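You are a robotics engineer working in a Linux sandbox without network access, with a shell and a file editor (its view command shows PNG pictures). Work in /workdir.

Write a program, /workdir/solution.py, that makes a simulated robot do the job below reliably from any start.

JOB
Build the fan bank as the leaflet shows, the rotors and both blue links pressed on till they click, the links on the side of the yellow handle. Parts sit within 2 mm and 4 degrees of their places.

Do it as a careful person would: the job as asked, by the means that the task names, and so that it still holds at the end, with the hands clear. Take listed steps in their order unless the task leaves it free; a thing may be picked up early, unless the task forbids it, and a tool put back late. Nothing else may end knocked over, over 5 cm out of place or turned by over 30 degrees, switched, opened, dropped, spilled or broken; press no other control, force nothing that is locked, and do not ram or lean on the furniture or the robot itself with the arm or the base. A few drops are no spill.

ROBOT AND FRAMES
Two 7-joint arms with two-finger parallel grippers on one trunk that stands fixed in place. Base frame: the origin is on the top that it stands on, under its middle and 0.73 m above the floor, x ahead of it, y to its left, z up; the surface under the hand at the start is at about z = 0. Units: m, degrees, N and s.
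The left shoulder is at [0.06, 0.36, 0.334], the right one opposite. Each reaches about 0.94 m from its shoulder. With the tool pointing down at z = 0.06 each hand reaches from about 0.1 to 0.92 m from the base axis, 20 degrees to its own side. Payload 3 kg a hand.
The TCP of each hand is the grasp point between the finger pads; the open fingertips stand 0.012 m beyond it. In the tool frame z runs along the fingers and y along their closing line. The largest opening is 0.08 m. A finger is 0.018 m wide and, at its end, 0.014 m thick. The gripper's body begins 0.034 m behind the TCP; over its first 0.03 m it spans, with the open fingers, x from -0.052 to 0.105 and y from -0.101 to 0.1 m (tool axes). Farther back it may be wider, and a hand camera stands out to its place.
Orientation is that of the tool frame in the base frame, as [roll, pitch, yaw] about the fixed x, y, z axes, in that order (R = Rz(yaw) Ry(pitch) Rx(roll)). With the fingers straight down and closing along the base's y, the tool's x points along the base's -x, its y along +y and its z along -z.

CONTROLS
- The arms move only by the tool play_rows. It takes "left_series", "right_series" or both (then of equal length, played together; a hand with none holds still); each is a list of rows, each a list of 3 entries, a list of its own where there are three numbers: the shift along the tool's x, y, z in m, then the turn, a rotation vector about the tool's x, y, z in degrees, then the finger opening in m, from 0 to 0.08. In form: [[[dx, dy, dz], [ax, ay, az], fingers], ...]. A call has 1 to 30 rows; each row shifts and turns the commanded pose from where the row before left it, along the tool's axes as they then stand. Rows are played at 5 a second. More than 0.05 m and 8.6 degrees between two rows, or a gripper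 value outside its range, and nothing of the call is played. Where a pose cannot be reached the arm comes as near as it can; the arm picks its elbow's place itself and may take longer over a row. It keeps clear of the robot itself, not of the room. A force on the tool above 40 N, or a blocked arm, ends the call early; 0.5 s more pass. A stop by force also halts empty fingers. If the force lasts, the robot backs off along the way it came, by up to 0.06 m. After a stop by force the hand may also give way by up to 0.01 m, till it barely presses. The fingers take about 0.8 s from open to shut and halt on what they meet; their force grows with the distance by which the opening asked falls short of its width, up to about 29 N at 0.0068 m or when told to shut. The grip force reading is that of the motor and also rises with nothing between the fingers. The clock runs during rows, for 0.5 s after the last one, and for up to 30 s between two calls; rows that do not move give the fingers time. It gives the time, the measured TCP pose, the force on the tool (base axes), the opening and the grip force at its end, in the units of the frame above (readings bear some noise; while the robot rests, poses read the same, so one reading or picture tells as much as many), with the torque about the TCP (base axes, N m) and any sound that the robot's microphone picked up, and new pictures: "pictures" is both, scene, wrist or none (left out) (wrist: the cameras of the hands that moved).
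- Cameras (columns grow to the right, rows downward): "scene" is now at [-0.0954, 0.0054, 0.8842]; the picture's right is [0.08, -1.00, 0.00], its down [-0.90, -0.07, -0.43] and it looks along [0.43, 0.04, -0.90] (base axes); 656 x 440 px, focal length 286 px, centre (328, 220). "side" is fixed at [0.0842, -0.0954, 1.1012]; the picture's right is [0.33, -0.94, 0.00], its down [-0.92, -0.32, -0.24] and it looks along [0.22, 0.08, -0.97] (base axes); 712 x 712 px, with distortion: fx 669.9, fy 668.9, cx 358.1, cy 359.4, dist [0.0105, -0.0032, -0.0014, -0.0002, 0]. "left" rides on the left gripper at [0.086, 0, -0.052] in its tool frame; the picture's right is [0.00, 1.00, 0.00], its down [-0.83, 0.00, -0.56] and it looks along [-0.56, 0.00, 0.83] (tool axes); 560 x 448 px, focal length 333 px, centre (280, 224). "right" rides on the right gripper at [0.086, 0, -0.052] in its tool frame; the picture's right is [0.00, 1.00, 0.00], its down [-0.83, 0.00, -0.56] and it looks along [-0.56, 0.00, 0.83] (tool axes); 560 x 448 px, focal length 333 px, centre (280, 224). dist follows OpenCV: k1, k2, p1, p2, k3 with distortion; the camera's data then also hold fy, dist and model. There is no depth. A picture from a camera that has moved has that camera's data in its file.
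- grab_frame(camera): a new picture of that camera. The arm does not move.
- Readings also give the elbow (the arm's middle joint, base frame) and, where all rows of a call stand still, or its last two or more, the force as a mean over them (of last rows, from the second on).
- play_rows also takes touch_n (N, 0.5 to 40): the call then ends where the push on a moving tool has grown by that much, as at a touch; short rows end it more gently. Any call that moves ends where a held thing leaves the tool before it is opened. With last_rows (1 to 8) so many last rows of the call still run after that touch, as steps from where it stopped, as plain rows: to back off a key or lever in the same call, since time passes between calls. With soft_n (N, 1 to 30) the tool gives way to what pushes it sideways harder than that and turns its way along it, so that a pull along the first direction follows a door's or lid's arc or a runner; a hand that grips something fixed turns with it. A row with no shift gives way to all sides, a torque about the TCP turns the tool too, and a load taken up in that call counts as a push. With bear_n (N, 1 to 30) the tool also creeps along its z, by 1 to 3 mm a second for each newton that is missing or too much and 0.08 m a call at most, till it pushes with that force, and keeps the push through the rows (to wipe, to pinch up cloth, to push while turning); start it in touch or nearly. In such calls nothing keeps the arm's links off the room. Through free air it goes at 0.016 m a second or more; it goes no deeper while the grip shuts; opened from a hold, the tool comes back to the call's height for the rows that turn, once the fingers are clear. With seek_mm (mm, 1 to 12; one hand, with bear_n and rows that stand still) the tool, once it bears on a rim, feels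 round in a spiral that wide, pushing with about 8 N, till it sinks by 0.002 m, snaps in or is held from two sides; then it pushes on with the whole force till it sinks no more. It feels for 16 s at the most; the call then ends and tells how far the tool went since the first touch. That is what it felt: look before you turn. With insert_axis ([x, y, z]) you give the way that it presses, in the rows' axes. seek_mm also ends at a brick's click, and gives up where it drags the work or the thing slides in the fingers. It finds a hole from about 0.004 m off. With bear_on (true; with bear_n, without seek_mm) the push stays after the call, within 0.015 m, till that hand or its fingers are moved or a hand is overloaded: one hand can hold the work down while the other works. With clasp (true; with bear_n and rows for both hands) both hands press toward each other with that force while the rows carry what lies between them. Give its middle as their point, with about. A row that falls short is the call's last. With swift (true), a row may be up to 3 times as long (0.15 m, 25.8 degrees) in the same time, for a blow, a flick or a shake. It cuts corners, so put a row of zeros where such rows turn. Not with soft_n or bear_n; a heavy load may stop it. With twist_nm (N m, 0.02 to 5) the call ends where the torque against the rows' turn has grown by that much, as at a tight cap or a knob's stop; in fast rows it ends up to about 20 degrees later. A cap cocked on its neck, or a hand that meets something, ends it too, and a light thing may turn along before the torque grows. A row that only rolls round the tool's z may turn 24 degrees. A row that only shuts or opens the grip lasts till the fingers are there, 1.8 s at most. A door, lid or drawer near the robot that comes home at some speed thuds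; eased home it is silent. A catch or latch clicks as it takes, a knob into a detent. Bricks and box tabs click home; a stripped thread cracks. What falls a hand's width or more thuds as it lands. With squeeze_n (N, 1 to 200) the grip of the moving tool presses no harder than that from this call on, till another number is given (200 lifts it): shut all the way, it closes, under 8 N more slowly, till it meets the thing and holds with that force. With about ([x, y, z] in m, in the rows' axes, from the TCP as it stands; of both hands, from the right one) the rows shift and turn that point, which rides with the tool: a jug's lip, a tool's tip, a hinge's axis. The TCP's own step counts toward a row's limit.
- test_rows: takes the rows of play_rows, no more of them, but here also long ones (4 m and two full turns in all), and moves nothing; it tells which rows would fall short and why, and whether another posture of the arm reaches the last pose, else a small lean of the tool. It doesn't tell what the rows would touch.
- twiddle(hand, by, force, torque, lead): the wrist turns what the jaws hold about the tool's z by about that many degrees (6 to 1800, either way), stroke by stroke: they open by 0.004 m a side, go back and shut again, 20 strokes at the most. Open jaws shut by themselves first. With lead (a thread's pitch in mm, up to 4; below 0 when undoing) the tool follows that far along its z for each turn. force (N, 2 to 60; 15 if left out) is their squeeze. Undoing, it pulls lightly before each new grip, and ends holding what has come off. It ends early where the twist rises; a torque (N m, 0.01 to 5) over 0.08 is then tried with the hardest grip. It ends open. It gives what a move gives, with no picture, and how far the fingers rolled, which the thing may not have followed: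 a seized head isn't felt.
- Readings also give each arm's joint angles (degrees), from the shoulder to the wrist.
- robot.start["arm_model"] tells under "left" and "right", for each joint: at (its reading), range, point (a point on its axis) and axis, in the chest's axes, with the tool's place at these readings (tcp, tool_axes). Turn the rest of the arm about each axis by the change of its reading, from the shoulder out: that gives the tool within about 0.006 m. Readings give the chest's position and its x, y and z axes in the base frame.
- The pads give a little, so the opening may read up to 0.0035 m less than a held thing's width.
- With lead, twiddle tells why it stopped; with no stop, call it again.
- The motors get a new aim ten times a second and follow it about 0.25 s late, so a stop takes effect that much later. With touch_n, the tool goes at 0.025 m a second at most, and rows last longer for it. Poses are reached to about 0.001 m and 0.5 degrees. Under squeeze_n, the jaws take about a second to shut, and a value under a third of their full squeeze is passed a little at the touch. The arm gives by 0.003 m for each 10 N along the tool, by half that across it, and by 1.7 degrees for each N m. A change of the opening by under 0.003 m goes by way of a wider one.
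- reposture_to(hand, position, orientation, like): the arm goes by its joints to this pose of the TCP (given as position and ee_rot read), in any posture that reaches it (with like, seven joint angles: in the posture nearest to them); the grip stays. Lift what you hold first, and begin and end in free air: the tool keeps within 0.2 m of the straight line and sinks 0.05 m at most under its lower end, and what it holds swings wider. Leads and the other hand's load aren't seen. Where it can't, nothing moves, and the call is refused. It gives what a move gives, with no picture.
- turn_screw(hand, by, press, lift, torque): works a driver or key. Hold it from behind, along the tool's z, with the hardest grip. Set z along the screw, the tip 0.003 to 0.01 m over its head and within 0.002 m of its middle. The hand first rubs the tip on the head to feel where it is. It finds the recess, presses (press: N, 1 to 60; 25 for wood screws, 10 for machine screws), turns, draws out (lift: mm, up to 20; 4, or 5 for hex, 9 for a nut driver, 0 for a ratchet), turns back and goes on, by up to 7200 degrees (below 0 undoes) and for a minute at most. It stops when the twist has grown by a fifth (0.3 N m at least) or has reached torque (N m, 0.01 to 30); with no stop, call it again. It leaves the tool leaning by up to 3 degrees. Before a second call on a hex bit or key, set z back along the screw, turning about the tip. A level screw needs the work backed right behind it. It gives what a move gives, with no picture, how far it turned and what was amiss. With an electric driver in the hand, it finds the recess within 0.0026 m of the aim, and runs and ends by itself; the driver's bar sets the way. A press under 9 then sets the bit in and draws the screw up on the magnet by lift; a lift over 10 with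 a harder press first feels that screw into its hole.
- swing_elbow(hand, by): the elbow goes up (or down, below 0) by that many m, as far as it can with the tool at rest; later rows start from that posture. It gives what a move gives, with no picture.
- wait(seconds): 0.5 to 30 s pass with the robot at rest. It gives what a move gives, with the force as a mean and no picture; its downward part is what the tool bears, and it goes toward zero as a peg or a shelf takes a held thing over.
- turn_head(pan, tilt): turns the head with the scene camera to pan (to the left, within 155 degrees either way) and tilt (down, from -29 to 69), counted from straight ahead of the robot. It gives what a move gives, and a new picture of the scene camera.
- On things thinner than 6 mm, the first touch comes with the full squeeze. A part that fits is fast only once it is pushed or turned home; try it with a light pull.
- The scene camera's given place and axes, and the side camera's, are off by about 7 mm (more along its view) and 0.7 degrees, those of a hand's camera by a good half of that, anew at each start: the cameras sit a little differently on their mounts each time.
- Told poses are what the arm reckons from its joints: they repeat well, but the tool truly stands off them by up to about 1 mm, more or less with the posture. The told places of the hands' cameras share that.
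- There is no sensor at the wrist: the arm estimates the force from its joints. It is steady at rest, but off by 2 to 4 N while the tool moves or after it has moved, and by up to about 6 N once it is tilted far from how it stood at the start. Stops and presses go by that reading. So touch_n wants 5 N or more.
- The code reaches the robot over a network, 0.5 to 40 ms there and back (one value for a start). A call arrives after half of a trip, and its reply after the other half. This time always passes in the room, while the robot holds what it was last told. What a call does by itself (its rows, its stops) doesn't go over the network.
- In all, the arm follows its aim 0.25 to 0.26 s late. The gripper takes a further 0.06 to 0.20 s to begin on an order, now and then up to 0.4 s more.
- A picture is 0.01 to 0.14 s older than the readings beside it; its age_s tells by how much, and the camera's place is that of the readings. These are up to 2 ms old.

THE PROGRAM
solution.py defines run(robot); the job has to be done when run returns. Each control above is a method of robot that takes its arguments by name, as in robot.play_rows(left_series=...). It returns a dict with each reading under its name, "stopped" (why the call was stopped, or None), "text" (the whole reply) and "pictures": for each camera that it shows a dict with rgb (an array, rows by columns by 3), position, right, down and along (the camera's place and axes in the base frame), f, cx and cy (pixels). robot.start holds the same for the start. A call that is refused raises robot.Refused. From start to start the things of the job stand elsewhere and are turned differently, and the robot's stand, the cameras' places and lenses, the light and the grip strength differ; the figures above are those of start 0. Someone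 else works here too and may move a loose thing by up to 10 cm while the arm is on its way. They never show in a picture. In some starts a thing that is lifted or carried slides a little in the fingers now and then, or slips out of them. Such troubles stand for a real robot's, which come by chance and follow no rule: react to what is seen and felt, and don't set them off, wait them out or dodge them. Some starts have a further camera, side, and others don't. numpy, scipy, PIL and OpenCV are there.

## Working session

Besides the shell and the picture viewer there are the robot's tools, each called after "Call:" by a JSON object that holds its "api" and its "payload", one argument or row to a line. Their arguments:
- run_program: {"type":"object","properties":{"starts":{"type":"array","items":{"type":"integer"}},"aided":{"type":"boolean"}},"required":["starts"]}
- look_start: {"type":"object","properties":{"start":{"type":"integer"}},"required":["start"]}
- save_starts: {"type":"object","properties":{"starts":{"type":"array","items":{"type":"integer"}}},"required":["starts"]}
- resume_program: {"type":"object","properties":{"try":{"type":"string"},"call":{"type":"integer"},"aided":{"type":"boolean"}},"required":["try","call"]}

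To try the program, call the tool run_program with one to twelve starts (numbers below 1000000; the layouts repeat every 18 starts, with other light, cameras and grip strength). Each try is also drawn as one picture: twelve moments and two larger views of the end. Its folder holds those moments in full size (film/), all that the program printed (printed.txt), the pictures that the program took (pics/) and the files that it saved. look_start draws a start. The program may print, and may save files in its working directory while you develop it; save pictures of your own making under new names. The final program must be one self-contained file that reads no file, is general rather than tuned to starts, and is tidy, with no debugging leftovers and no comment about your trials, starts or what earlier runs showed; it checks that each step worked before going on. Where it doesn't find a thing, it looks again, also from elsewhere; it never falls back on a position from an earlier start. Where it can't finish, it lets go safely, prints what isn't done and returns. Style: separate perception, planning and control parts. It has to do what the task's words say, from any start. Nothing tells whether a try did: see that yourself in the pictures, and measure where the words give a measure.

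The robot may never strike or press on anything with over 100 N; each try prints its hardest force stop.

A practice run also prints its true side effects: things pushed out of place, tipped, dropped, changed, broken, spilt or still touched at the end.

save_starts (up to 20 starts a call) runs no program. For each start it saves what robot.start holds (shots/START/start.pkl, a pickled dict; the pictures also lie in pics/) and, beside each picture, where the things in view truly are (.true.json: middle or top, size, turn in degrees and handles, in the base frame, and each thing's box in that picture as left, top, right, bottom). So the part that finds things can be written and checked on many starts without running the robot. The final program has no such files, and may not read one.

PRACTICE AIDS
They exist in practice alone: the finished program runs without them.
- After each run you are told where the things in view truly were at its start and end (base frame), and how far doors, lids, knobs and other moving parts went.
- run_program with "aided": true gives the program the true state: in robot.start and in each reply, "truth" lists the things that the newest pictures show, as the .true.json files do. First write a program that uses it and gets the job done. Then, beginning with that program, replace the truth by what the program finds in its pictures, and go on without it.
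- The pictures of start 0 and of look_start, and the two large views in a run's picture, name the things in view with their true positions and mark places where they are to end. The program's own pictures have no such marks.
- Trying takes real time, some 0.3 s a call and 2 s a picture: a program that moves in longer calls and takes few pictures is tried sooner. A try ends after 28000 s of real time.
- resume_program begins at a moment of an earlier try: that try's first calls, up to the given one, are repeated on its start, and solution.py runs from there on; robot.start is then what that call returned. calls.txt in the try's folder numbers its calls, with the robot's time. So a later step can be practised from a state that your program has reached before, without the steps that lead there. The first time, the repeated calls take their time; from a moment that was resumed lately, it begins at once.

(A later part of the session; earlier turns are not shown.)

```bash
cd /workdir && cat dev/p1_base.py dev/p2_parts.py
```

```text
"""Builds the fan bank of the leaflet with two arms: dust filter, three housings, three rotors, two links.

Perception fits the edges of part models to the hand cameras' pictures, which are calibrated on the carrier's pins.
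Planning picks an arm, a grip and a posture for each move, and routes that keep clear of the room and the robot.
Control takes each part, measures it in the fingers against its seat, presses it home by feel and looks whether it
sits. A lying link is first stood up in a stand and gripped anew. After a trouble the bench is looked at afresh.
"""

import contextlib
import copy
import itertools
import re

import cv2
import numpy as np
from scipy import ndimage
from scipy.spatial import ConvexHull
from scipy.spatial.transform import Rotation

MM = 0.001
X, Y, Z = np.eye(3)


# ======================================================================================
# Geometry
# ======================================================================================

def unit(v):
    v = np.asarray(v, float)
    return v / np.maximum(np.linalg.norm(v, axis=-1, keepdims=True), 1e-12)


def dot(a, b):
    return np.sum(a * b, -1)


def apply(R, v):
    return np.einsum("...ij,...j->...i", R, v)


def spin(axis, angle):
    """Rotation matrices about a unit axis, for one angle or an array of angles in radians."""
    x, y, z = axis
    K = np.array([[0, -z, y], [z, 0, -x], [-y, x, 0]])
    a = np.asarray(angle, float)[..., None, None]
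    return np.eye(3) + np.sin(a) * K + (1 - np.cos(a)) * (K @ K)


def turn(axis, degrees):
    return spin(axis, np.radians(degrees))


def wrap(degrees, period=360.0):
    return (degrees + period / 2) % period - period / 2


def heading(v):
    return np.degrees(np.arctan2(v[1], v[0]))


def angle_between(u, v):
    return np.degrees(np.arccos(np.clip(unit(u) @ unit(v), -1, 1)))


class Pose:
    """A rigid placement: position p and rotation matrix R."""

    def __init__(self, p=(0, 0, 0), R=None):
        self.p = np.array(p, float)
        self.R = np.eye(3) if R is None else np.array(R, float)

    def __matmul__(self, other):
        return Pose(self.p + self.R @ other.p, self.R @ other.R)

    def __call__(self, points):
        return np.asarray(points, float) @ self.R.T + self.p

    def inv(self):
        return Pose(-self.R.T @ self.p, self.R.T)

    def shifted(self, by):
        return Pose(self.p + by, self.R)

    def raised(self, by):
        return self.shifted(by * Z)

    def nudged(self, step):
        """Shifted by step[:3] and turned about its own origin by the rotation vector step[3:]."""
        return Pose(self.p + step[:3], Rotation.from_rotvec(step[3:]).as_matrix() @ self.R)

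    def step_to(self, other):
        return np.r_[other.p - self.p, Rotation.from_matrix(other.R @ self.R.T).as_rotvec()]

    def gap_to(self, other):
        """Distance in m and angle in degrees to another pose."""
        step = self.step_to(other)
        return np.linalg.norm(step[:3]), np.degrees(np.linalg.norm(step[3:]))

    @property
    def yaw(self):
        return heading(self.R[:, 0])

    @property
    def tilt(self):
        return angle_between(self.R[:, 2], Z)


def level(p, yaw=0.0):
    return Pose(p, turn(Z, yaw))


def flattened(pose, z):
    return level((*pose.p[:2], z), pose.yaw)


def corners(xs, ys, zs):
    """Corners of a box whose bounds are given in mm."""
    return np.array(list(itertools.product(xs, ys, zs)), float) * MM


def bevelled(box, bevel):
    """Corners of a box whose edges are cut back by so many mm."""
    outer = np.array(box.bounds, float)
    inner = outer + [bevel, -bevel]
    return np.vstack([corners(*np.where(axis[:, None], outer, inner)) for axis in np.eye(3)])


def circle(radius, z, at=(0, 0), n=24):
    """Points of a level circle whose measures are given in mm."""
    a = np.arange(n) * 2 * np.pi / n
    return np.c_[at[0] + radius * np.cos(a), at[1] + radius * np.sin(a), np.full(n, z)] * MM


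def lathe(profile, at=(0, 0), n=24):
    """Vertices of an upright solid of revolution; the profile lists (radius, z) in mm."""
    return np.vstack([circle(radius, z, at, n) for radius, z in profile])


class Solid:
    """A convex body, kept as its bounding planes."""

    def __init__(self, vertices):
        self.vertices = np.asarray(vertices, float)
        planes = np.unique(ConvexHull(self.vertices).equations.round(7), axis=0)
        self.normals, self.offsets = planes[:, :3], planes[:, 3]

    def distance(self, points):
        """A lower bound of each point's distance, below zero inside."""
        return (points @ self.normals.T + self.offsets).max(-1)

    def hides(self, eye, points, margin):
        """Whether the sight line from the eye to each point passes through the body, grown by the margin."""
        start = self.normals @ eye + self.offsets - margin
        rate = (points - eye) @ self.normals.T
        t = -start / np.where(np.abs(rate) < 1e-12, 1e-12, rate)
        enter = np.where(rate < 0, t, -np.inf).max(1)
        leave = np.where(rate >= 0, t, np.inf).min(1)
        return (enter < leave) & (enter < 1) & (leave > 0)


class BoredSolid(Solid):
    """A convex body with a bore of so many mm radius down its z axis, into which one sees from above."""

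    def __init__(self, vertices, bore):
        super().__init__(vertices)
        self.bore, self.top = bore * MM, self.vertices[:, 2].max()

    def hides(self, eye, points, margin):
        mouth = points + (eye - points) * (self.top - points[:, 2:]) / (eye[2] - points[:, 2:])
        in_sight = (np.hypot(*mouth.T[:2]) < self.bore - margin) & (np.hypot(*points.T[:2]) < self.bore + 3 * MM)
        return super().hides(eye, points, margin) & ~in_sight


class Box:
    """A box with bounds in mm along the axes of a pose, grown all round by a radius in mm.

    It may have a bore of so many mm radius through its middle, along z.
    """

    def __init__(self, xs, ys, zs, radius=0.0, pose=Pose(), bore=-np.inf):
        self.bounds, self.radius, self.pose, self.bore = (xs, ys, zs), radius, pose, bore

    def at(self, pose):
        return Box(*self.bounds, self.radius, pose @ self.pose, self.bore)

    def corners(self):
        return self.pose(corners(*self.bounds))

    def lattice(self, spacing):
        """Points that fill the box, about that many mm apart."""
        rows = [np.linspace(*bounds, 1 + int(np.ceil(np.ptp(bounds) / spacing))) for bounds in self.bounds]
        return self.pose(corners(*rows))


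class Obstacles:
    """A set of boxes that tells how far points are from the nearest of them."""

    def __init__(self, boxes):
        self.boxes = boxes
        bounds = np.array([box.bounds for box in boxes], float) * MM
        self.axes = np.concatenate([box.pose.R for box in boxes], 1)
        self.middles = np.array([box.pose.p @ box.pose.R for box in boxes]) + bounds.mean(2)
        self.halves = np.ptp(bounds, axis=2) / 2
        self.radii, self.bores = np.array([(box.radius, box.bore) for box in boxes]).T * MM

    def distances(self, points):
        local = (points @ self.axes).reshape(*points.shape[:-1], -1, 3) - self.middles
        beyond = np.abs(local) - self.halves
        if self.bores.max() > 0:
            beyond[..., 0] = np.maximum(beyond[..., 0], self.bores - np.hypot(local[..., 0], local[..., 1]))
        outside = np.sqrt((np.maximum(beyond, 0) ** 2).sum(-1))
        return outside + np.minimum(beyond.max(-1), 0) - self.radii

    def distance(self, points):
        return self.distances(points).min(-1)

    def around(self, point, reach):
        """Only the boxes that are at most so much farther from the point than the nearest one."""
        distances = self.distances(point)
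        return Obstacles(list(itertools.compress(self.boxes, distances < distances.min() + reach)))
# ======================================================================================
# The kit and the bench. Measures are in mm, in each thing's own frame.
# ======================================================================================

PITCH = 94.0                     # from one fan to the next
BORE = 43.75                     # the radius of a housing's opening
HOLE = 41.25                     # from a fan's middle to its corner holes, along x and y
SLOTS = (-PITCH, 0.0, PITCH)
HOLES = [(x, y) for x in (-HOLE, HOLE) for y in (-HOLE, HOLE)]
PINS = [(x, slot + y) for slot in SLOTS for x, y in HOLES]

# The board's frame lies in the middle of its top, with x away from the robot.
BOARD_TOP = 14.0
BOARD = Box((-150, 150), (-410, 410), (-BOARD_TOP, 0))
RAILS = [Box((28, 150), (y - 6, y + 6), (0, 9)) for y in (-85, 85)]
STANDS = [level(np.array([105, y, 8]) * MM, 90) for y in (-195, -245)]
STAND = Box((-13, 13), (-8, 8), (-8, 0))
CARRIER_ON_BOARD = Pose(np.array([-60, 0, 5]) * MM)
LEAFLET_ON_BOARD = Pose(np.array([175, 0, -BOARD_TOP]) * MM)
TABLE = Box((-430, 390), (-620, 620), (-100, -BOARD_TOP))
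WALLS = [Box((390, 900), (-2000, 2000), (-500, 2000)), Box((-2000, 2000), (-1200, -620), (-500, 2000))]

# The leaflet's frame lies in the middle of its front foot, from which it leans back.
LEAFLET = Box((0, 170), (-210, 210), (0, 305), pose=Pose(R=turn(Y, 30)))

# The carrier's frame lies on its plate in the middle of the pins, with x toward its lip.
CARRIER = [Box((-62, 54), (-152, 152), (-5, 0)), Box((39, 54), (-152, 152), (0, 15)),
           Box((-43.3, -39), (-138, 138), (0, 14.5))]

FINGER_REACH = 12.0              # of the fingertips beyond the tool's point
FINGER_HALF = 9.0


def tool_turn(yaw, lean=0.0):
    """The tool pointing down, leant about its closing line (above 0 lifts the camera) and turned about z."""
    return turn(Z, yaw) @ turn(Y, lean) @ np.diag([-1.0, 1.0, -1.0])


def grip_at(x, y, floor, yaw, lean):
    """The tool over the point x, y of a part, with the lowest edge of its fingertips at the height floor."""
    depth = FINGER_REACH * np.cos(np.radians(lean)) + FINGER_HALF * abs(np.sin(np.radians(lean)))
    return Pose(np.array([x, y, floor + depth]) * MM, tool_turn(yaw, lean))


class Kind:
    """One kind of loose part.

    boxes is its bulk. The fingers meet it over the point grip, down to the height given third, where it is
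    width wide, come at it with that opening and carry it with squeeze newtons. grip_yaws are the tool's turns
    that hold it, and turns those about its own z that leave it the same. seats are its places on the carrier,
    the last entry mm of the way to them are guided by pins or a hub, and clicks tells whether it snaps in there.
    """

    def __init__(self, name, boxes, grip, width, opening, squeeze, grip_yaws, turns, seats, entry, clicks):
        self.name, self.boxes, self.grip, self.grip_yaws, self.turns = name, boxes, grip, grip_yaws, turns
        self.squeeze = squeeze
        self.width, self.opening, self.entry, self.clicks = width * MM, opening * MM, entry * MM, clicks
        self.seats = [level(np.array(seat[:3]) * MM, seat[3]) for seat in seats]
        self.radius = 0.7 * np.linalg.norm(self.points()[:, :2], axis=1).max() / MM

    def points(self):
        return np.vstack([box.corners() for box in self.boxes])


ALL_ROUND = tuple(range(0, 360, 30))

# Its frame lies on the plate in the middle of the holes, with x away from the handle.
FILTER = Kind("dust filter", [Box((-48, 48), (-144, 144), (-3, 0)), Box((-60, -48), (-25, 25), (-3, 15))],
              grip=(-54, 0, 2.5), width=50, opening=64, squeeze=200, grip_yaws=(0, 180), turns=(0,),
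              seats=[(0, 0, 3, 0)], entry=14.5, clicks=False)

# Its frame lies in the middle of its top. It is held by the hub.
HOUSING = Kind("housing", [Box((-46, 46), (-46, 46), (-25, 0))],
               grip=(0, 0, -19.5), width=24, opening=37, squeeze=200, grip_yaws=ALL_ROUND, turns=(0, 90, 180, 270),
               seats=[(0, slot, 28, 0) for slot in SLOTS], entry=11.5, clicks=False)

# Its frame lies in the middle of its label.
ROTOR = Kind("rotor", [Box((-16, 16), (-16, 16), (-20, 0))]
             + [Box((-38, 38), (-17, 17), (-20, -8), pose=level((0, 0, 0), yaw)) for yaw in range(0, 180, 45)],
             grip=(0, 0, -6.8), width=32, opening=45, squeeze=12, grip_yaws=ALL_ROUND, turns=ALL_ROUND,
             seats=[(0, slot, 27, 0) for slot in SLOTS], entry=21, clicks=True)

# Its frame lies between the roots of its pins, with x along their row and z away from their tips.
LINK_PIN = 5.75
LINK = Kind("link", [Box((-13, 13), (-4.5, 4.5), (0, 13)), Box((-7.4, 7.4), (-1.6, 1.6), (-7, 0))],
            grip=(0, 0, 3.5), width=26, opening=37, squeeze=8, grip_yaws=(90, 270), turns=(0, 180),
            seats=[(-HOLE, y, 28, 90) for y in (-PITCH / 2, PITCH / 2)], entry=7, clicks=True)

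KINDS = (FILTER, HOUSING, ROTOR, LINK)
SEAT_KEYS = [(kind, index) for kind in KINDS for index in range(len(kind.seats))]


class Part:
    """A part as last seen. One that is wedged leans on other things, so that one picture cannot tell its pose."""

    def __init__(self, kind, pose, wedged=False):
        self.kind, self.pose, self.wedged = kind, pose, wedged

    def boxes(self, against=None):
        """Its bulk, as a part of the given kind meets it: a link is small enough to get into a housing."""
        if against is LINK and self.kind is HOUSING:
            return [Box(*HOUSING.boxes[0].bounds, pose=self.pose, bore=BORE)]
        return [box.at(self.pose) for box in self.kind.boxes]

    def is_like(self, other):
        """Whether both are sightings of the same part."""
        return self.kind is other.kind and self.pose.gap_to(other.pose)[0] < min(0.6 * self.kind.width, 0.02)

    def shift_to(self, pose):
        """How far the part's body moves at most on going to a pose in which it would look as in this one."""
        points = self.kind.boxes[0].corners()
        turns = [heading(pose.R.T @ self.pose.R[:, 0])] if self.kind is ROTOR else self.kind.turns
        return min(np.linalg.norm(pose(level((0, 0, 0), yaw)(points)) - self.pose(points), axis=1).max()
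                   for yaw in turns)


class Bench:
    """What is known of the bench: where its fixtures and the loose parts are, and which seats are filled."""

    def __init__(self, board, leaflet_on_board):
        self.leaflet_on_board = flattened(leaflet_on_board, -BOARD_TOP * MM)
        self.board = flattened(board, BOARD_TOP * MM)
        self.carrier = self.board @ CARRIER_ON_BOARD
        self.loose = []
        self.fitted = []             # the key of each filled seat: its kind and its index
        self.clicked = set()         # the key of each seat whose snap fit is closed

    def note_carrier(self, pose):
        self.carrier = flattened(pose, self.carrier.p[2])

    def note_snap_fit(self, point, closed):
        """Take note that a snap fit has closed or opened: of those that could, the nearest to that point."""
        keys = [key for key in SEAT_KEYS if key[0].clicks] if closed else self.clicked
        nearest = set(sorted(keys, key=lambda key: np.linalg.norm(self.seat(*key).p - point))[:1])
        self.clicked = self.clicked | nearest if closed else self.clicked - nearest

    def lacks_click(self, key):
        return key[0].clicks and key not in self.clicked

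    @property
    def leaflet(self):
        return self.board @ self.leaflet_on_board

    def seat(self, kind, index):
        return self.carrier @ kind.seats[index]

    def open_seats(self, kind):
        return [index for index in range(len(kind.seats)) if (kind, index) not in self.fitted]

    def loose_of(self, kind):
        return [part for part in self.loose if part.kind is kind]

    def fitted_parts(self):
        return [Part(kind, self.seat(kind, index)) for kind, index in self.fitted]

    def has_started(self, part):
        """Whether a part stands in an open seat, so far down that it may have clicked."""
        seats = [self.seat(part.kind, index) for index in self.open_seats(part.kind)]
        return any(part.shift_to(seat.raised(lift)) < 3 * MM for seat in seats
                   for lift in np.linspace(0, 0.4 * part.kind.entry, 4))

    def large_things(self):
        return [box.at(self.board) for box in WALLS] + [LEAFLET.at(self.leaflet)]

    def fixtures(self):
        on_board = (TABLE, BOARD, *RAILS, *(STAND.at(stand) for stand in STANDS))
        return [box.at(self.board) for box in on_board] + [box.at(self.carrier) for box in CARRIER]

    def supports(self, kind):
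        """All that a part of that kind may rest on."""
        return Obstacles(self.fixtures() + [box for part in self.fitted_parts() for box in part.boxes(kind)])

    def small_things(self, but, within):
        """All that is on the table, but for one part and, if that is a fan's, the rest of the fan at a point."""
        boxes = self.fixtures() + [LEAFLET.at(self.leaflet)]
        for part in self.loose + self.fitted_parts():
            same_fan = {part.kind, but.kind} <= {HOUSING, ROTOR} and np.linalg.norm((part.pose.p - within)[:2]) < 0.02
            if part is not but and not same_fan:
                boxes += part.boxes(but.kind)
        return Obstacles(boxes)

    def is_free(self, part, pose):
        """Whether nothing would stand close around a part that rests in this pose."""
        points = part.kind.points()
        around = np.vstack([circle(k * np.abs(points).max() / MM, 5, n=16) for k in (0, 0.8, 1.6)])
        foot = (*pose.p[:2], pose(points)[:, 2].min())
        return self.small_things(part, part.pose.p).distance(foot + around).min() > 4 * MM

    def floors_near(self, point, kind):
        """The heights of what a part of that kind may rest on at this point."""
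        heights = np.arange(70) * MM
        rings = np.linspace(0, kind.radius, 2 + int(kind.radius / 10))
        probes = point * [1, 1, 0] + np.vstack([circle(ring, 0, n=8) for ring in rings])
        inside = self.supports(kind).distance(probes[:, None] + heights[:, None] * Z) < 0.5 * MM
        return np.unique((inside * heights).max(1))
```

```bash
cd /workdir && cat dev/p6_plan.py
```

```text
# ======================================================================================
# Planning: postures and routes that keep clear of things
# ======================================================================================

HOVER_FLOOR = 0.074              # the lowest point of a hovering hand and its load
LOW_HOVER = 0.013                # a link is carried only so far over what is under it: it would bounce away if it fell
SAG = 0.008                      # by how much a hand may come lower on its way than it hovers
ARM_GAP = 0.018                  # the least distance from the room and from the robot itself
STAGE = 0.06                     # a load is carried in stages this long, which are too short to pick up speed
PARKED = np.radians([0, -48, 0, 118, 0, 110, 0])

MAST = [Box((0, 0), (0, 0), (0, 60), 55), Box((-80, 80), (-25, 25), (70, 115)),
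        Box((0, 0), (0, 0), (0, 760), 25, Pose((-0.014, 0, 0.104), turn(Y, -11.6))),
        Box((-170, -110), (0, 0), (880, 900), 90)]
ARM_FOOT = [Box((-120, 30), (-55, 55), (-334, -334), 42), Box((-70, 0), (0, 0), (-334, -240), 72)]


CAMERA_PLACE = np.array([86, 0, -52]) * MM
CAMERA_SIGHT = unit([-0.56, 0, 0.83])


def finger_points(opening):
    """Points on the outside of both fingers, in the tool's frame."""
    half = opening / MM / 2
    rings = [((0, 7, 14), FINGER_REACH), ((0, 14), 7.5), ((0, 15), 3), ((0, 15), -1.5), ((0, 16), -6), ((10, 22), -20)]
    return np.array([(x, side * (half + y), z) for side in (-1, 1) for ys, z in rings for y in ys
                     for x in (-FINGER_HALF, 0, FINGER_HALF)]) * MM


# Balls that cover the gripper's body, the box on its back and the camera: x, y, z and radius in mm.
HAND_BALLS = np.array([(0, y, z, 20) for y in range(-84, 85, 21) for z in (-53, -87)]
                      + [(x, y, z, 1) for x, z in ((-52, -45), (-52, -85), (96, -49), (112, -75))
                         for y in (-17, 0, 17)]
                      + [(92, 0, -70, 20), (55, 0, -85, 14), (-55, 0, -128, 18), (0, 0, -130, 54)]) * MM


class Relief:
    """The height of all that is on the table, with gentle slopes up to each thing."""

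    def __init__(self, bench):
        self.frame = flattened(bench.board, 0).inv()
        boxes = bench.fixtures() + [box for part in bench.loose + bench.fitted_parts() for box in part.boxes()]
        points = self.frame([box.corners() for box in boxes])
        self.first, self.last, self.tops = points.min(1)[:, :2], points.max(1)[:, :2], points.max(1)[:, 2]

    def __call__(self, points):
        places = self.frame(points)[..., None, :2]
        aside = np.linalg.norm(places - np.clip(places, self.first, self.last), axis=-1)
        return (self.tops - 0.4 * np.maximum(aside - 0.01, 0)).max(-1)


class Hand:
    """The balls that cover a hand with its fingers so far apart, and the points of the load that it holds.

    It hovers over everything on the bench or, given a relief, just over that.
    """

    def __init__(self, opening, load=np.zeros((0, 3)), relief=None):
        self.relief, fingers = relief, finger_points(opening)
        self.points = np.vstack([HAND_BALLS[:, :3], fingers, load])
        self.radii = np.r_[HAND_BALLS[:, 3], np.zeros(len(fingers) + len(load))]
        self.body, self.fingers = slice(len(HAND_BALLS)), slice(len(HAND_BALLS), len(HAND_BALLS) + len(fingers))

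    def placed(self, p, R):
        """The hand's points for each of these positions and rotations of the tool."""
        return self.points @ R.transpose(0, 2, 1) + p[:, None]

    def lift(self, points):
        """How far over its hover height the hand is with its points at these places."""
        floor = self.relief(points) + LOW_HOVER if self.relief else HOVER_FLOOR
        return (points[..., 2] - self.radii - floor).min(-1)

    def hover(self, tool):
        """The tool raised till all of the hand and its load is at hover height or higher."""
        return tool.raised(max(-self.lift(tool(self.points)), 0.0))


def hinge(value, enough):
    """0 where the value is enough, rising to 1 where it is 0."""
    return np.maximum(1 - value / enough, 0) ** 2


class Planner:
    """Plans for one arm while the other one is parked."""

    def __init__(self, chain, other):
        self.chain = chain
        self.shunned = []
        self.random = np.random.default_rng(0)
        self.foot = Obstacles([box.at(Pose(chain.point[1])) for box in ARM_FOOT])
        self.robot = MAST + [box.at(Pose(other.point[1])) for box in ARM_FOOT]
        self.other, self.room = other, None

    def set_room(self, things, q=PARKED):
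        """Take note of the large things in the room and of the other arm's posture."""
        frames = self.other.frames(q[None])
        balls = [Box((0, 0), (0, 0), (0, 0), radius / MM + 12, Pose(p))
                 for p, radius in zip(self.other.balls_of(frames)[0], self.other.radii)]
        hand = Box((-40, 100), (-90, 90), (-95, 0), 15, self.other.pose(q))
        self.room = Obstacles(things + self.robot + balls + [hand])

    def arm_gaps(self, frames, hand):
        """How far the arm keeps from the room and itself, and its hand from the arm."""
        chain = self.chain
        balls, link = chain.balls_of(frames), chain.link_of
        body = hand.placed(*chain.tool_of(frames))[:, ::2]

        def between(a, a_radii, b, b_radii):
            return (np.linalg.norm(a[:, :, None] - b[:, None], axis=-1) - a_radii[:, None] - b_radii).min((1, 2))

        wrist, trunk, arm, fore = link >= 5, link <= 2, link <= 4, (link >= 3) & (link <= 5)
        return np.min([(self.room.distance(balls) - chain.radii).min(1),
                       (balls[:, fore, 2] - chain.radii[fore]).min(1) - HOVER_FLOOR + SAG + ARM_GAP,
                       (self.foot.distance(balls[:, link >= 4]) - chain.radii[link >= 4]).min(1),
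                       between(balls[:, wrist], chain.radii[wrist], balls[:, trunk], chain.radii[trunk]),
                       between(balls[:, link == 4], chain.radii[link == 4], balls[:, link == 0],
                               chain.radii[link == 0]),
                       between(body, hand.radii[::2], balls[:, arm], chain.radii[arm])], 0)

    def room_gaps(self, points, hand):
        return np.minimum(self.room.distance(points), self.foot.distance(points)) - hand.radii

    def travel_gaps(self, q, hand):
        """The least distance from anything in the postures q, counted so that ARM_GAP is just enough."""
        frames = self.chain.frames(q)
        points = hand.placed(*self.chain.tool_of(frames))
        return np.min([self.arm_gaps(frames, hand), self.room_gaps(points, hand).min(1),
                       4 * (hand.lift(points) + SAG) + ARM_GAP, self.chain.margins(q).min(1) * 0.02], 0)

    def strain(self, q):
        """How awkward the postures are: near the ends of joints, twisted, or like one that has failed."""
        cost = 3 * hinge(self.chain.margins(q), np.array([20, 20, 20, 9, 20, 14, 30])).sum(1)
        cost += 0.25 * q[:, 2] ** 2 + 0.12 * q[:, 4] ** 2 + 0.05 * q[:, 0] ** 2 + 0.04 * q[:, 6] ** 2
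        for failed in self.shunned:
            cost += 8 * hinge(np.linalg.norm(q - failed, axis=1), 0.7)
        return cost

    def stroke(self, low, hand, things, near):
        """The cost and the hover posture of the best straight way down to the tool pose low."""
        heights = np.linspace(0, hand.hover(low).p[2] - low.p[2], 7)
        points = low(hand.points) + np.r_[0, 3 * MM, heights[1::2], heights[-1]][:, None, None] * Z
        room = np.delete(self.room_gaps(points, hand), hand.fingers, -1).min()
        body = (things.distance(points[:, hand.body]) - hand.radii[hand.body]).min()
        fingers = things.distance(points[:, hand.fingers]).min(1)
        if room < 6 * MM or body < 2 * MM or fingers[1:].min() < 0.3 * MM or fingers[0] < -1.5 * MM:
            return np.inf, None
        cost = 2 * hinge(room, 0.03) + hinge(body, 0.012) + 3 * hinge(fingers[1:].min(), 3.5 * MM)
        cost += 2 * (fingers[0] < 0.3 * MM)
        q = self.chain.postures(low, step=4.0)
        if len(q) == 0:
            return np.inf, None
        q = first = q[np.argsort(self.strain(q))[:48:2]]
        strain, margin, gap = np.zeros(len(q)), np.full(len(q), np.inf), np.full(len(q), np.inf)
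        for step, height in enumerate(heights):
            q, frames, miss = self.chain.track(q, low.raised(height))
            strain = np.maximum(strain, self.strain(q))
            margin = np.minimum(margin, np.where(miss < MM, self.chain.margins(q).min(1), -1))
            if step % 3 == 0:
                gap = np.minimum(gap, self.arm_gaps(frames, hand))
        cost = cost + strain + 3 * hinge(gap - ARM_GAP, 0.04) + 0.8 * ((q - first) ** 2).sum(1)
        cost += 0.1 * np.linalg.norm(q - near, axis=1)
        cost[(margin < 1.5) | (gap < ARM_GAP)] = np.inf
        return cost.min(), q[cost.argmin()]

    def perch(self, tool, hand, near):
        """The cost and the best posture for a tool pose in free air."""
        q = self.chain.postures(tool, step=4.0)
        if len(q) == 0:
            return np.inf, None
        q = q[np.argsort(self.strain(q))[:48:2]]
        gap = self.travel_gaps(q, hand)
        cost = self.strain(q) + 3 * hinge(gap - ARM_GAP, 0.04) + 0.1 * np.linalg.norm(q - near, axis=1)
        cost[gap < ARM_GAP] = np.inf
        return cost.min(), q[cost.argmin()]

    def outlook(self, point, distance, hand, near, yaws=ALL_ROUND, leans=(34, 17)):
        """The cost and the best posture for a look at the point from that distance; the first lean is preferred."""
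        best = np.inf, None
        for yaw, lean in itertools.product(yaws, leans):
            R = tool_turn(yaw, lean)
            tool = Pose(point - R @ (CAMERA_PLACE + distance * CAMERA_SIGHT), R)
            cost, q = self.perch(hand.hover(tool), hand, near)
            best = min(best, (cost + abs(lean - leans[0]) / 50, q), key=lambda option: option[0])
        return best

    def hovering(self, q, hand, shift):
        """The posture that comes from q when the hand is shifted by so much and brought to its hover height."""
        start = self.chain.pose(q)
        end = hand.hover(start.shifted(shift - HOVER_FLOOR * Z))
        for point in np.linspace(start.p, end.p, 6):
            q = self.chain.track(q[None], Pose(point, start.R))[0][0]
        return q

    def least_gap(self, start, goal, hand):
        return min(ARM_GAP, self.travel_gaps(np.array([start, goal]), hand).min() - 2 * MM)

    def beeline(self, start, goal, hand):
        """Postures from start to goal that keep the hand low and over the straight line between them, or None."""
        chain, need = self.chain, self.least_gap(start, goal, hand)

        def places(frames):
            p, R = chain.tool_of(frames)
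            return np.c_[p[:, :2], hand.lift(hand.placed(p, R))]

        first, last = places(chain.frames(np.array([start, goal])))
        count = int(max(np.linalg.norm(last - first) / STAGE, np.degrees(np.abs(goal - start).max()) / 20)) + 1
        share = np.linspace(0, 1, count + 1)[:, None]
        for scatter in np.linspace(0, 0.8, 60):
            q = start + share * (goal - start) + np.sin(np.pi * share) * scatter * self.random.normal(size=7)
            aim = first + share * (last - first) + np.outer((share > 0) & (share < 1), 0.02 * scatter * Z)
            for _ in range(5):
                frames = chain.frames(q)
                miss = aim - places(frames)
                step = apply(np.linalg.pinv(chain.jacobian(frames)[:, :3]), miss)
                q[1:-1] = np.clip(q + step, *(chain.range + np.radians([3, -3])).T)[1:-1]
            fine = np.linspace(q[:-1], q[1:], 8).reshape(-1, 7)
            shunned = any(np.linalg.norm(q[1:-1] - failed, axis=1).min(initial=1) < 0.2 for failed in self.shunned)
            smooth = np.abs(miss).max() < 0.01 and np.degrees(np.abs(np.diff(q, axis=0))).max() < 40
            if smooth and not shunned and self.travel_gaps(fine, hand).min() >= need:
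                return list(q[1:])
        return None

    def route(self, start, goal, hand):
        """Postures that lead from start to goal by straight moves of the joints, or None."""
        need = self.least_gap(start, goal, hand)

        def worst(a, b):
            q = np.linspace(a, b, 3 + int(np.abs(b - a).max() / np.radians(2.5)))
            gaps = self.travel_gaps(q, hand)
            return q[gaps.argmin()] if gaps.min() < need else None

        def repair(a, b, depth, scatter):
            tight = worst(a, b)
            if tight is None or depth == 0:
                return [b] if tight is None else None
            q = tight + self.random.normal(size=(120, 7)) * np.geomspace(0.04, scatter, 120)[:, None]
            gaps = self.travel_gaps(q, hand)
            via = q[np.argmin(np.linalg.norm(q - tight, axis=1) - 30 * np.minimum(gaps, ARM_GAP + 0.015))]
            before = repair(a, via, depth - 1, scatter)
            after = before and repair(via, b, depth - 1, scatter)
            return after and before + after

        for scatter in (0.3, 0.5, 0.8):
            way = repair(start, goal, 4, scatter)
            if way:
                return way
        before = repair(start, PARKED, 4, 0.5)
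        after = before and repair(PARKED, goal, 4, 0.5)
        return after and before + after


# ======================================================================================
# Planning: how to take a part and where to bring it
# ======================================================================================

LEANS = (0, 10, -10, 20, -20, 28, -28)
PINCH_LEANS = (0, 12, -12, 18, -18, 28, -28, 42)
SKIM = 1.2                       # mm between the fingertips and what a flat part lies on
STAND_TILT = 13.0                # a link that is let go on a stand with this tilt settles upright
SEAM_END = 70.0                  # mm from the carrier's middle line
SPOTS = [(x, y) for y in (-290, -340, 290, 340) for x in (20, -50, 90)]


class Grip:
    """A way to hold a part: the tool's pose in the part's frame, the width there and the opening to come with.

    least is the narrowest reading that still means a hold.
    """

    def __init__(self, tool, width, opening, bias, least=None):
        self.tool, self.width, self.opening, self.bias = tool, width, opening, bias
        self.least = least or width - 3.5 * MM


class Goal:
    """A pose to bring a part to, given in a frame that can be measured anew.

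    place is "seat", "stand", "spot" or, for a part that is only dragged, "aside". The last entry metres of the way
    down are guided. via is the shift in that frame to a place by which the part should come.
    """

    def __init__(self, place, frame, local, entry, index=None, via=np.zeros(3)):
        self.place, self.frame, self.local, self.entry = place, frame, local, entry
        self.index, self.via, self.bias = index, via, 0.0

    @property
    def pose(self):
        return self.frame @ self.local


class Move:
    """A planned move of a part: by which arm, with what grip, from what hover posture and to which goals."""

    def __init__(self, cost=np.inf, arm=None, grip=None, posture=None, goals=()):
        self.cost, self.arm, self.grip, self.posture, self.goals = cost, arm, grip, posture, goals

    def __bool__(self):
        return self.arm is not None


def lean_bias(lean):
    return (lean / 25) ** 2


def upright_grips(kind):
    """Grips from above. A link may also be taken higher up or with less room, to get by its neighbours.

    The filter's plate is best kept away from under the camera, from which it would hide the carrier.
    """
    x, y, floor = kind.grip
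    lifts, narrowings = ((0, 2, 4.5), (0, 5)) if kind is LINK else ((0,), (0,))
    return [Grip(grip_at(x, y, floor + lift, yaw, lean), kind.width, kind.opening - narrowing * MM,
                 lean_bias(lean) + 0.15 * lift + 0.1 * narrowing + 1.5 * (kind is FILTER and yaw != 0))
            for yaw, lean, lift, narrowing in itertools.product(kind.grip_yaws, LEANS, lifts, narrowings)]


def slanted_grips():
    """Grips on the ends of a lying link, slanted toward its pins so far that the hand can stand it up."""
    lying = Pose(R=turn(X, 90))
    return [Grip(lying.inv() @ grip_at(0, -back, SKIM - 4.5, yaw, lean), LINK.width, LINK.opening - narrowing * MM,
                 bias + 0.1 * narrowing)
            for back, yaw, lean, bias in ((11.6, 270, 45, 0.0), (11.0, 90, -32, 0.5)) for narrowing in (0, 5)]


def pinches(bench, part):
    """Grips from above on a link in any attitude, each as deep as the things around let the fingertips go.

    The fingers close along the link's own axes or, to fit into a gap, askew.
    """
    things, pose = bench.small_things(part, part.pose.p).around(part.pose.p, 0.05), part.pose
    points, body = pose(LINK.points()), pose(LINK.boxes[0].lattice(2.5))
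    top = body[:, 2].max()
    floors = np.arange(max(points[:, 2].min() + SKIM * MM, top - 14 * MM), top + 20 * MM, MM)
    lines = [heading(axis) for axis in pose.R.T if abs(axis[2]) < 0.7]
    lines += [yaw for yaw in bench.board.yaw + np.arange(0, 180, 30)
              if np.abs(wrap(yaw - np.array(lines), 180)).min() > 4]
    grips = []
    for line, side, lean, room in itertools.product(lines, (90, 270), PINCH_LEANS, (11, 6)):
        frame = level(body.mean(0) * [1, 1, 0], line)
        span = frame.inv()(points)[:, 0]
        width, square = np.ptp(span), np.abs(frame.R[:, 0] @ pose.R).max()
        fingers, options = np.vstack([finger_points(width + gap * MM) for gap in (room, 2)]), []
        for aside in range(-10, 11, 2):
            tool = frame @ grip_at((span.min() + span.max()) / 2 / MM, aside, 0, side, lean)
            gaps = things.distance(tool(fingers) + floors[:, None, None] * Z).min(1)
            clear = np.minimum.accumulate(gaps[::-1])[::-1] > 1.0 * MM
            tool = tool.raised(floors[clear.argmax()])
            x, _, z = tool.inv()(body).T / MM
            held = np.mean((np.abs(x) < FINGER_HALF) & (z < FINGER_REACH - 0.5))
            if clear.any() and held > 0.12:
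                bias = 4 * hinge(held, 0.9) + 12 * (1 - square) + lean_bias(lean) + 0.1 * (11 - room) + abs(aside) / 30
                options.append(Grip(pose.inv() @ tool, width, width + room * MM, bias, 7 * MM))
        grips += sorted(options, key=lambda grip: grip.bias)[:2]
    return grips


def troubles_with(part, failed):
    return sum(np.linalg.norm((pose.p - part.pose.p)[:2]) < 0.02 for pose in failed)


def urgency(bench, part, tool, failed):
    """Sorts the parts of one kind: first what lies on the carrier or a stand, last what has given trouble."""
    point = part.pose.p
    places = [box.at(bench.carrier) for box in CARRIER] + [STAND.at(bench.board @ stand) for stand in STANDS]
    begun = Obstacles(places).distance(point * [1, 1, 0] + BOARD_TOP * MM * Z) < 0.005
    return 0.3 * troubles_with(part, failed) - begun + np.linalg.norm(point - tool.p)


def seat_goals(bench, part):
    """The next open seat, or the one that the part is on already, with each turn that fits.

    A link comes along the seam between two housings, so that it would not land in a fan if it fell.
    """
    kind = part.kind
    index = min(bench.open_seats(kind), key=lambda k: part.pose.gap_to(bench.seat(kind, k))[0] > 0.03)
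    via = (kind is LINK) * (np.sign(bench.carrier.inv()(part.pose.p)[0]) * SEAM_END + HOLE) * MM * X
    return [Goal("seat", bench.carrier, kind.seats[index] @ level((0, 0, 0), yaw), kind.entry, index, via)
            for yaw in kind.turns]


def stand_goals(bench, part):
    tilted = Pose(4.5 * MM * np.sin(np.radians(STAND_TILT)) * Z, turn(X, STAND_TILT))
    stands = [bench.board @ stand for stand in STANDS]
    return [Goal("stand", stand, level((0, 0, 0), yaw) @ tilted, LINK.entry) for stand in stands for yaw in (0, 180)
            if all(other is part or other.pose.gap_to(stand)[0] > 0.025 for other in bench.loose)]


def spot_goals(bench, part, attitude):
    """Free spots on the board on which the part could lie in this attitude, turned in any way."""
    height = -(part.kind.points() @ attitude[2]).min()
    goals = [Goal("spot", bench.board, Pose((x * MM, y * MM, height), turn(Z, yaw) @ attitude), 0.0)
             for (x, y), yaw in itertools.product(SPOTS, range(0, 360, 45))]
    return [goal for goal in goals if bench.is_free(part, goal.pose)]


def choose_goal(planner, bench, part, grip, goals, near, bound=np.inf, known=None):
    """The cost, the goal and its hover posture that are best for a part in this grip, if under the bound."""
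    hand = Hand(grip.opening, grip.tool.inv()(part.kind.points()))
    best, known = (bound, None, None), {} if known is None else known
    for goal in goals:
        if goal.bias < best[0]:
            low = goal.pose @ grip.tool
            key = (grip.opening, *(low.p.round(4) + 0.0), *(low.R.round(2).flatten() + 0.0))
            if key not in known:
                known[key] = planner.stroke(low, hand, bench.small_things(part, goal.pose.p), near)
            cost, q = known[key]
            if goal.bias + cost < best[0]:
                best = goal.bias + cost, goal, q
    return best


def way_in(planner, goal, q, hand, start):
    """The hover postures by which a load comes from the point start to a goal that is reached from posture q."""
    last, via = planner.hovering(q, hand, 0), planner.hovering(q, hand, goal.frame.R @ goal.via)
    useful = 0 < np.linalg.norm(goal.via) < np.linalg.norm(goal.pose.p - start)
    return [via, last] if useful and planner.travel_gaps(via[None], hand)[0] > ARM_GAP else [last]


def choose_move(arms, bench, part, grips, goals, failed=()):
    """The best move of a part. arms maps each arm to its bias; failed lists tool poses that did not work."""
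    things, best = bench.small_things(part, part.pose.p), Move()
    known = {arm: {} for arm in arms}
    for grip, arm in sorted(itertools.product(grips, arms), key=lambda pair: pair[0].bias + arms[pair[1]]):
        low = part.pose @ grip.tool
        cost = grip.bias + arms[arm] + 1.5 * sum(np.all(np.less(low.gap_to(tool), (3 * MM, 8))) for tool in failed)
        if cost + 0.4 < best.cost:
            taking, q = arm.planner.stroke(low, Hand(grip.opening), things, arm.joints)
            if cost + taking + 0.2 < best.cost:
                putting, goal, _ = choose_goal(arm.planner, bench, part, grip, goals, q,
                                               best.cost - cost - taking, known[arm])
                if goal:
                    best = Move(cost + taking + putting, arm, grip, q, goals)
    return best


def standing_move(arms, bench, part, failed):
    """Stand a lying link up in a stand or, where that is awkward, first lay it on a better spot."""
    if part.pose.R[2, 1] < 0:
        part.pose = part.pose @ level((0, 0, 0), 180)
    stands = stand_goals(bench, part)
    direct = choose_move(arms, bench, part, slanted_grips(), stands, failed)
    if direct.cost < 4.0:
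        return direct
    others, spots = copy.copy(bench), spot_goals(bench, part, turn(X, 90))[:32]
    others.loose = [other for other in bench.loose if other is not part]
    for goal in spots:
        goal.bias = 1.0 + choose_move(arms, others, Part(LINK, goal.pose), slanted_grips()[:1], stands).cost
    spots = sorted(spots, key=lambda goal: goal.bias)[:4]
    detour = choose_move(arms, bench, part, pinches(bench, part), spots, failed)
    return min(direct, detour, key=lambda move: move.cost)


def clearing_move(arms, bench, part, failed):
    """Bring a link out onto a free spot.

    One that would stay there on its head, an end or a corner is best set upright or let go tipped toward its side.
    """
    R = part.pose.R
    spots = spot_goals(bench, part, R)[:16]
    if abs(R[2, 1]) < 0.5 and part.pose.tilt > 30:
        for goal in spots:
            goal.bias = 6.0
        rising = R[:, 2] if part.pose.tilt < 60 else R[:, 1] * np.copysign(1, R[2, 1])
        turned = turn(unit(np.cross(rising, Z)), min(angle_between(rising, Z), 48)) @ R
        spots = spot_goals(bench, part, turned)[:16] + spots
    return choose_move(arms, bench, part, pinches(bench, part), spots, failed)


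def dragging_move(arms, bench, part, failed):
    """Draw a link that the fingers cannot get around to where there is more room, with the shut fingers on top."""
    body, room = part.pose(LINK.boxes[0].lattice(2.5)), next(iter(arms)).planner.room
    top = body[body[:, 2] > body[:, 2].max() - 2 * MM].mean(0) / MM
    things = bench.small_things(part, part.pose.p).boxes
    walls = Obstacles([box for box in things if box.corners()[:, 2].max() > top[2] * MM - 4 * MM])

    def room_after(shift):
        gaps = walls.distance(body + np.linspace(0, shift, 9)[:, None]).min(1)
        return 20 * np.minimum(gaps, 0).sum() + min(gaps[-1], 0.02) + min(room.distance(part.pose.p + shift), 0.15) / 2

    shift = max(np.vstack([circle(length, 0, n=16) for length in (10, 15, 25, 40)]), key=room_after)
    grips = [Grip(part.pose.inv() @ grip_at(*top, yaw, lean), 0.0, 0.0, lean_bias(lean))
             for yaw in range(0, 360, 15) for lean in PINCH_LEANS]
    return choose_move(arms, bench, part, grips, [Goal("aside", part.pose.shifted(shift), Pose(), 0.0)], failed)


def plan_move(arms, bench, part, failed=()):
    """The part's next move: to its seat or, for a link that does not stand upright, a step toward that."""
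    move = Move()
    if part.kind is not LINK or part.pose.tilt < 30:
        move = choose_move(arms, bench, part, upright_grips(part.kind), seat_goals(bench, part), failed)
    elif abs(part.pose.R[2, 1]) > 0.95:
        move = standing_move(arms, bench, part, failed)
    if part.kind is LINK and not bench.has_started(part):
        troubles = troubles_with(part, failed)
        if not move or troubles > 1:
            move = clearing_move(arms, bench, part, failed) or move
        if move.cost > 9 or troubles % 4 == 3:
            move = dragging_move(arms, bench, part, failed) or move
    return move
```

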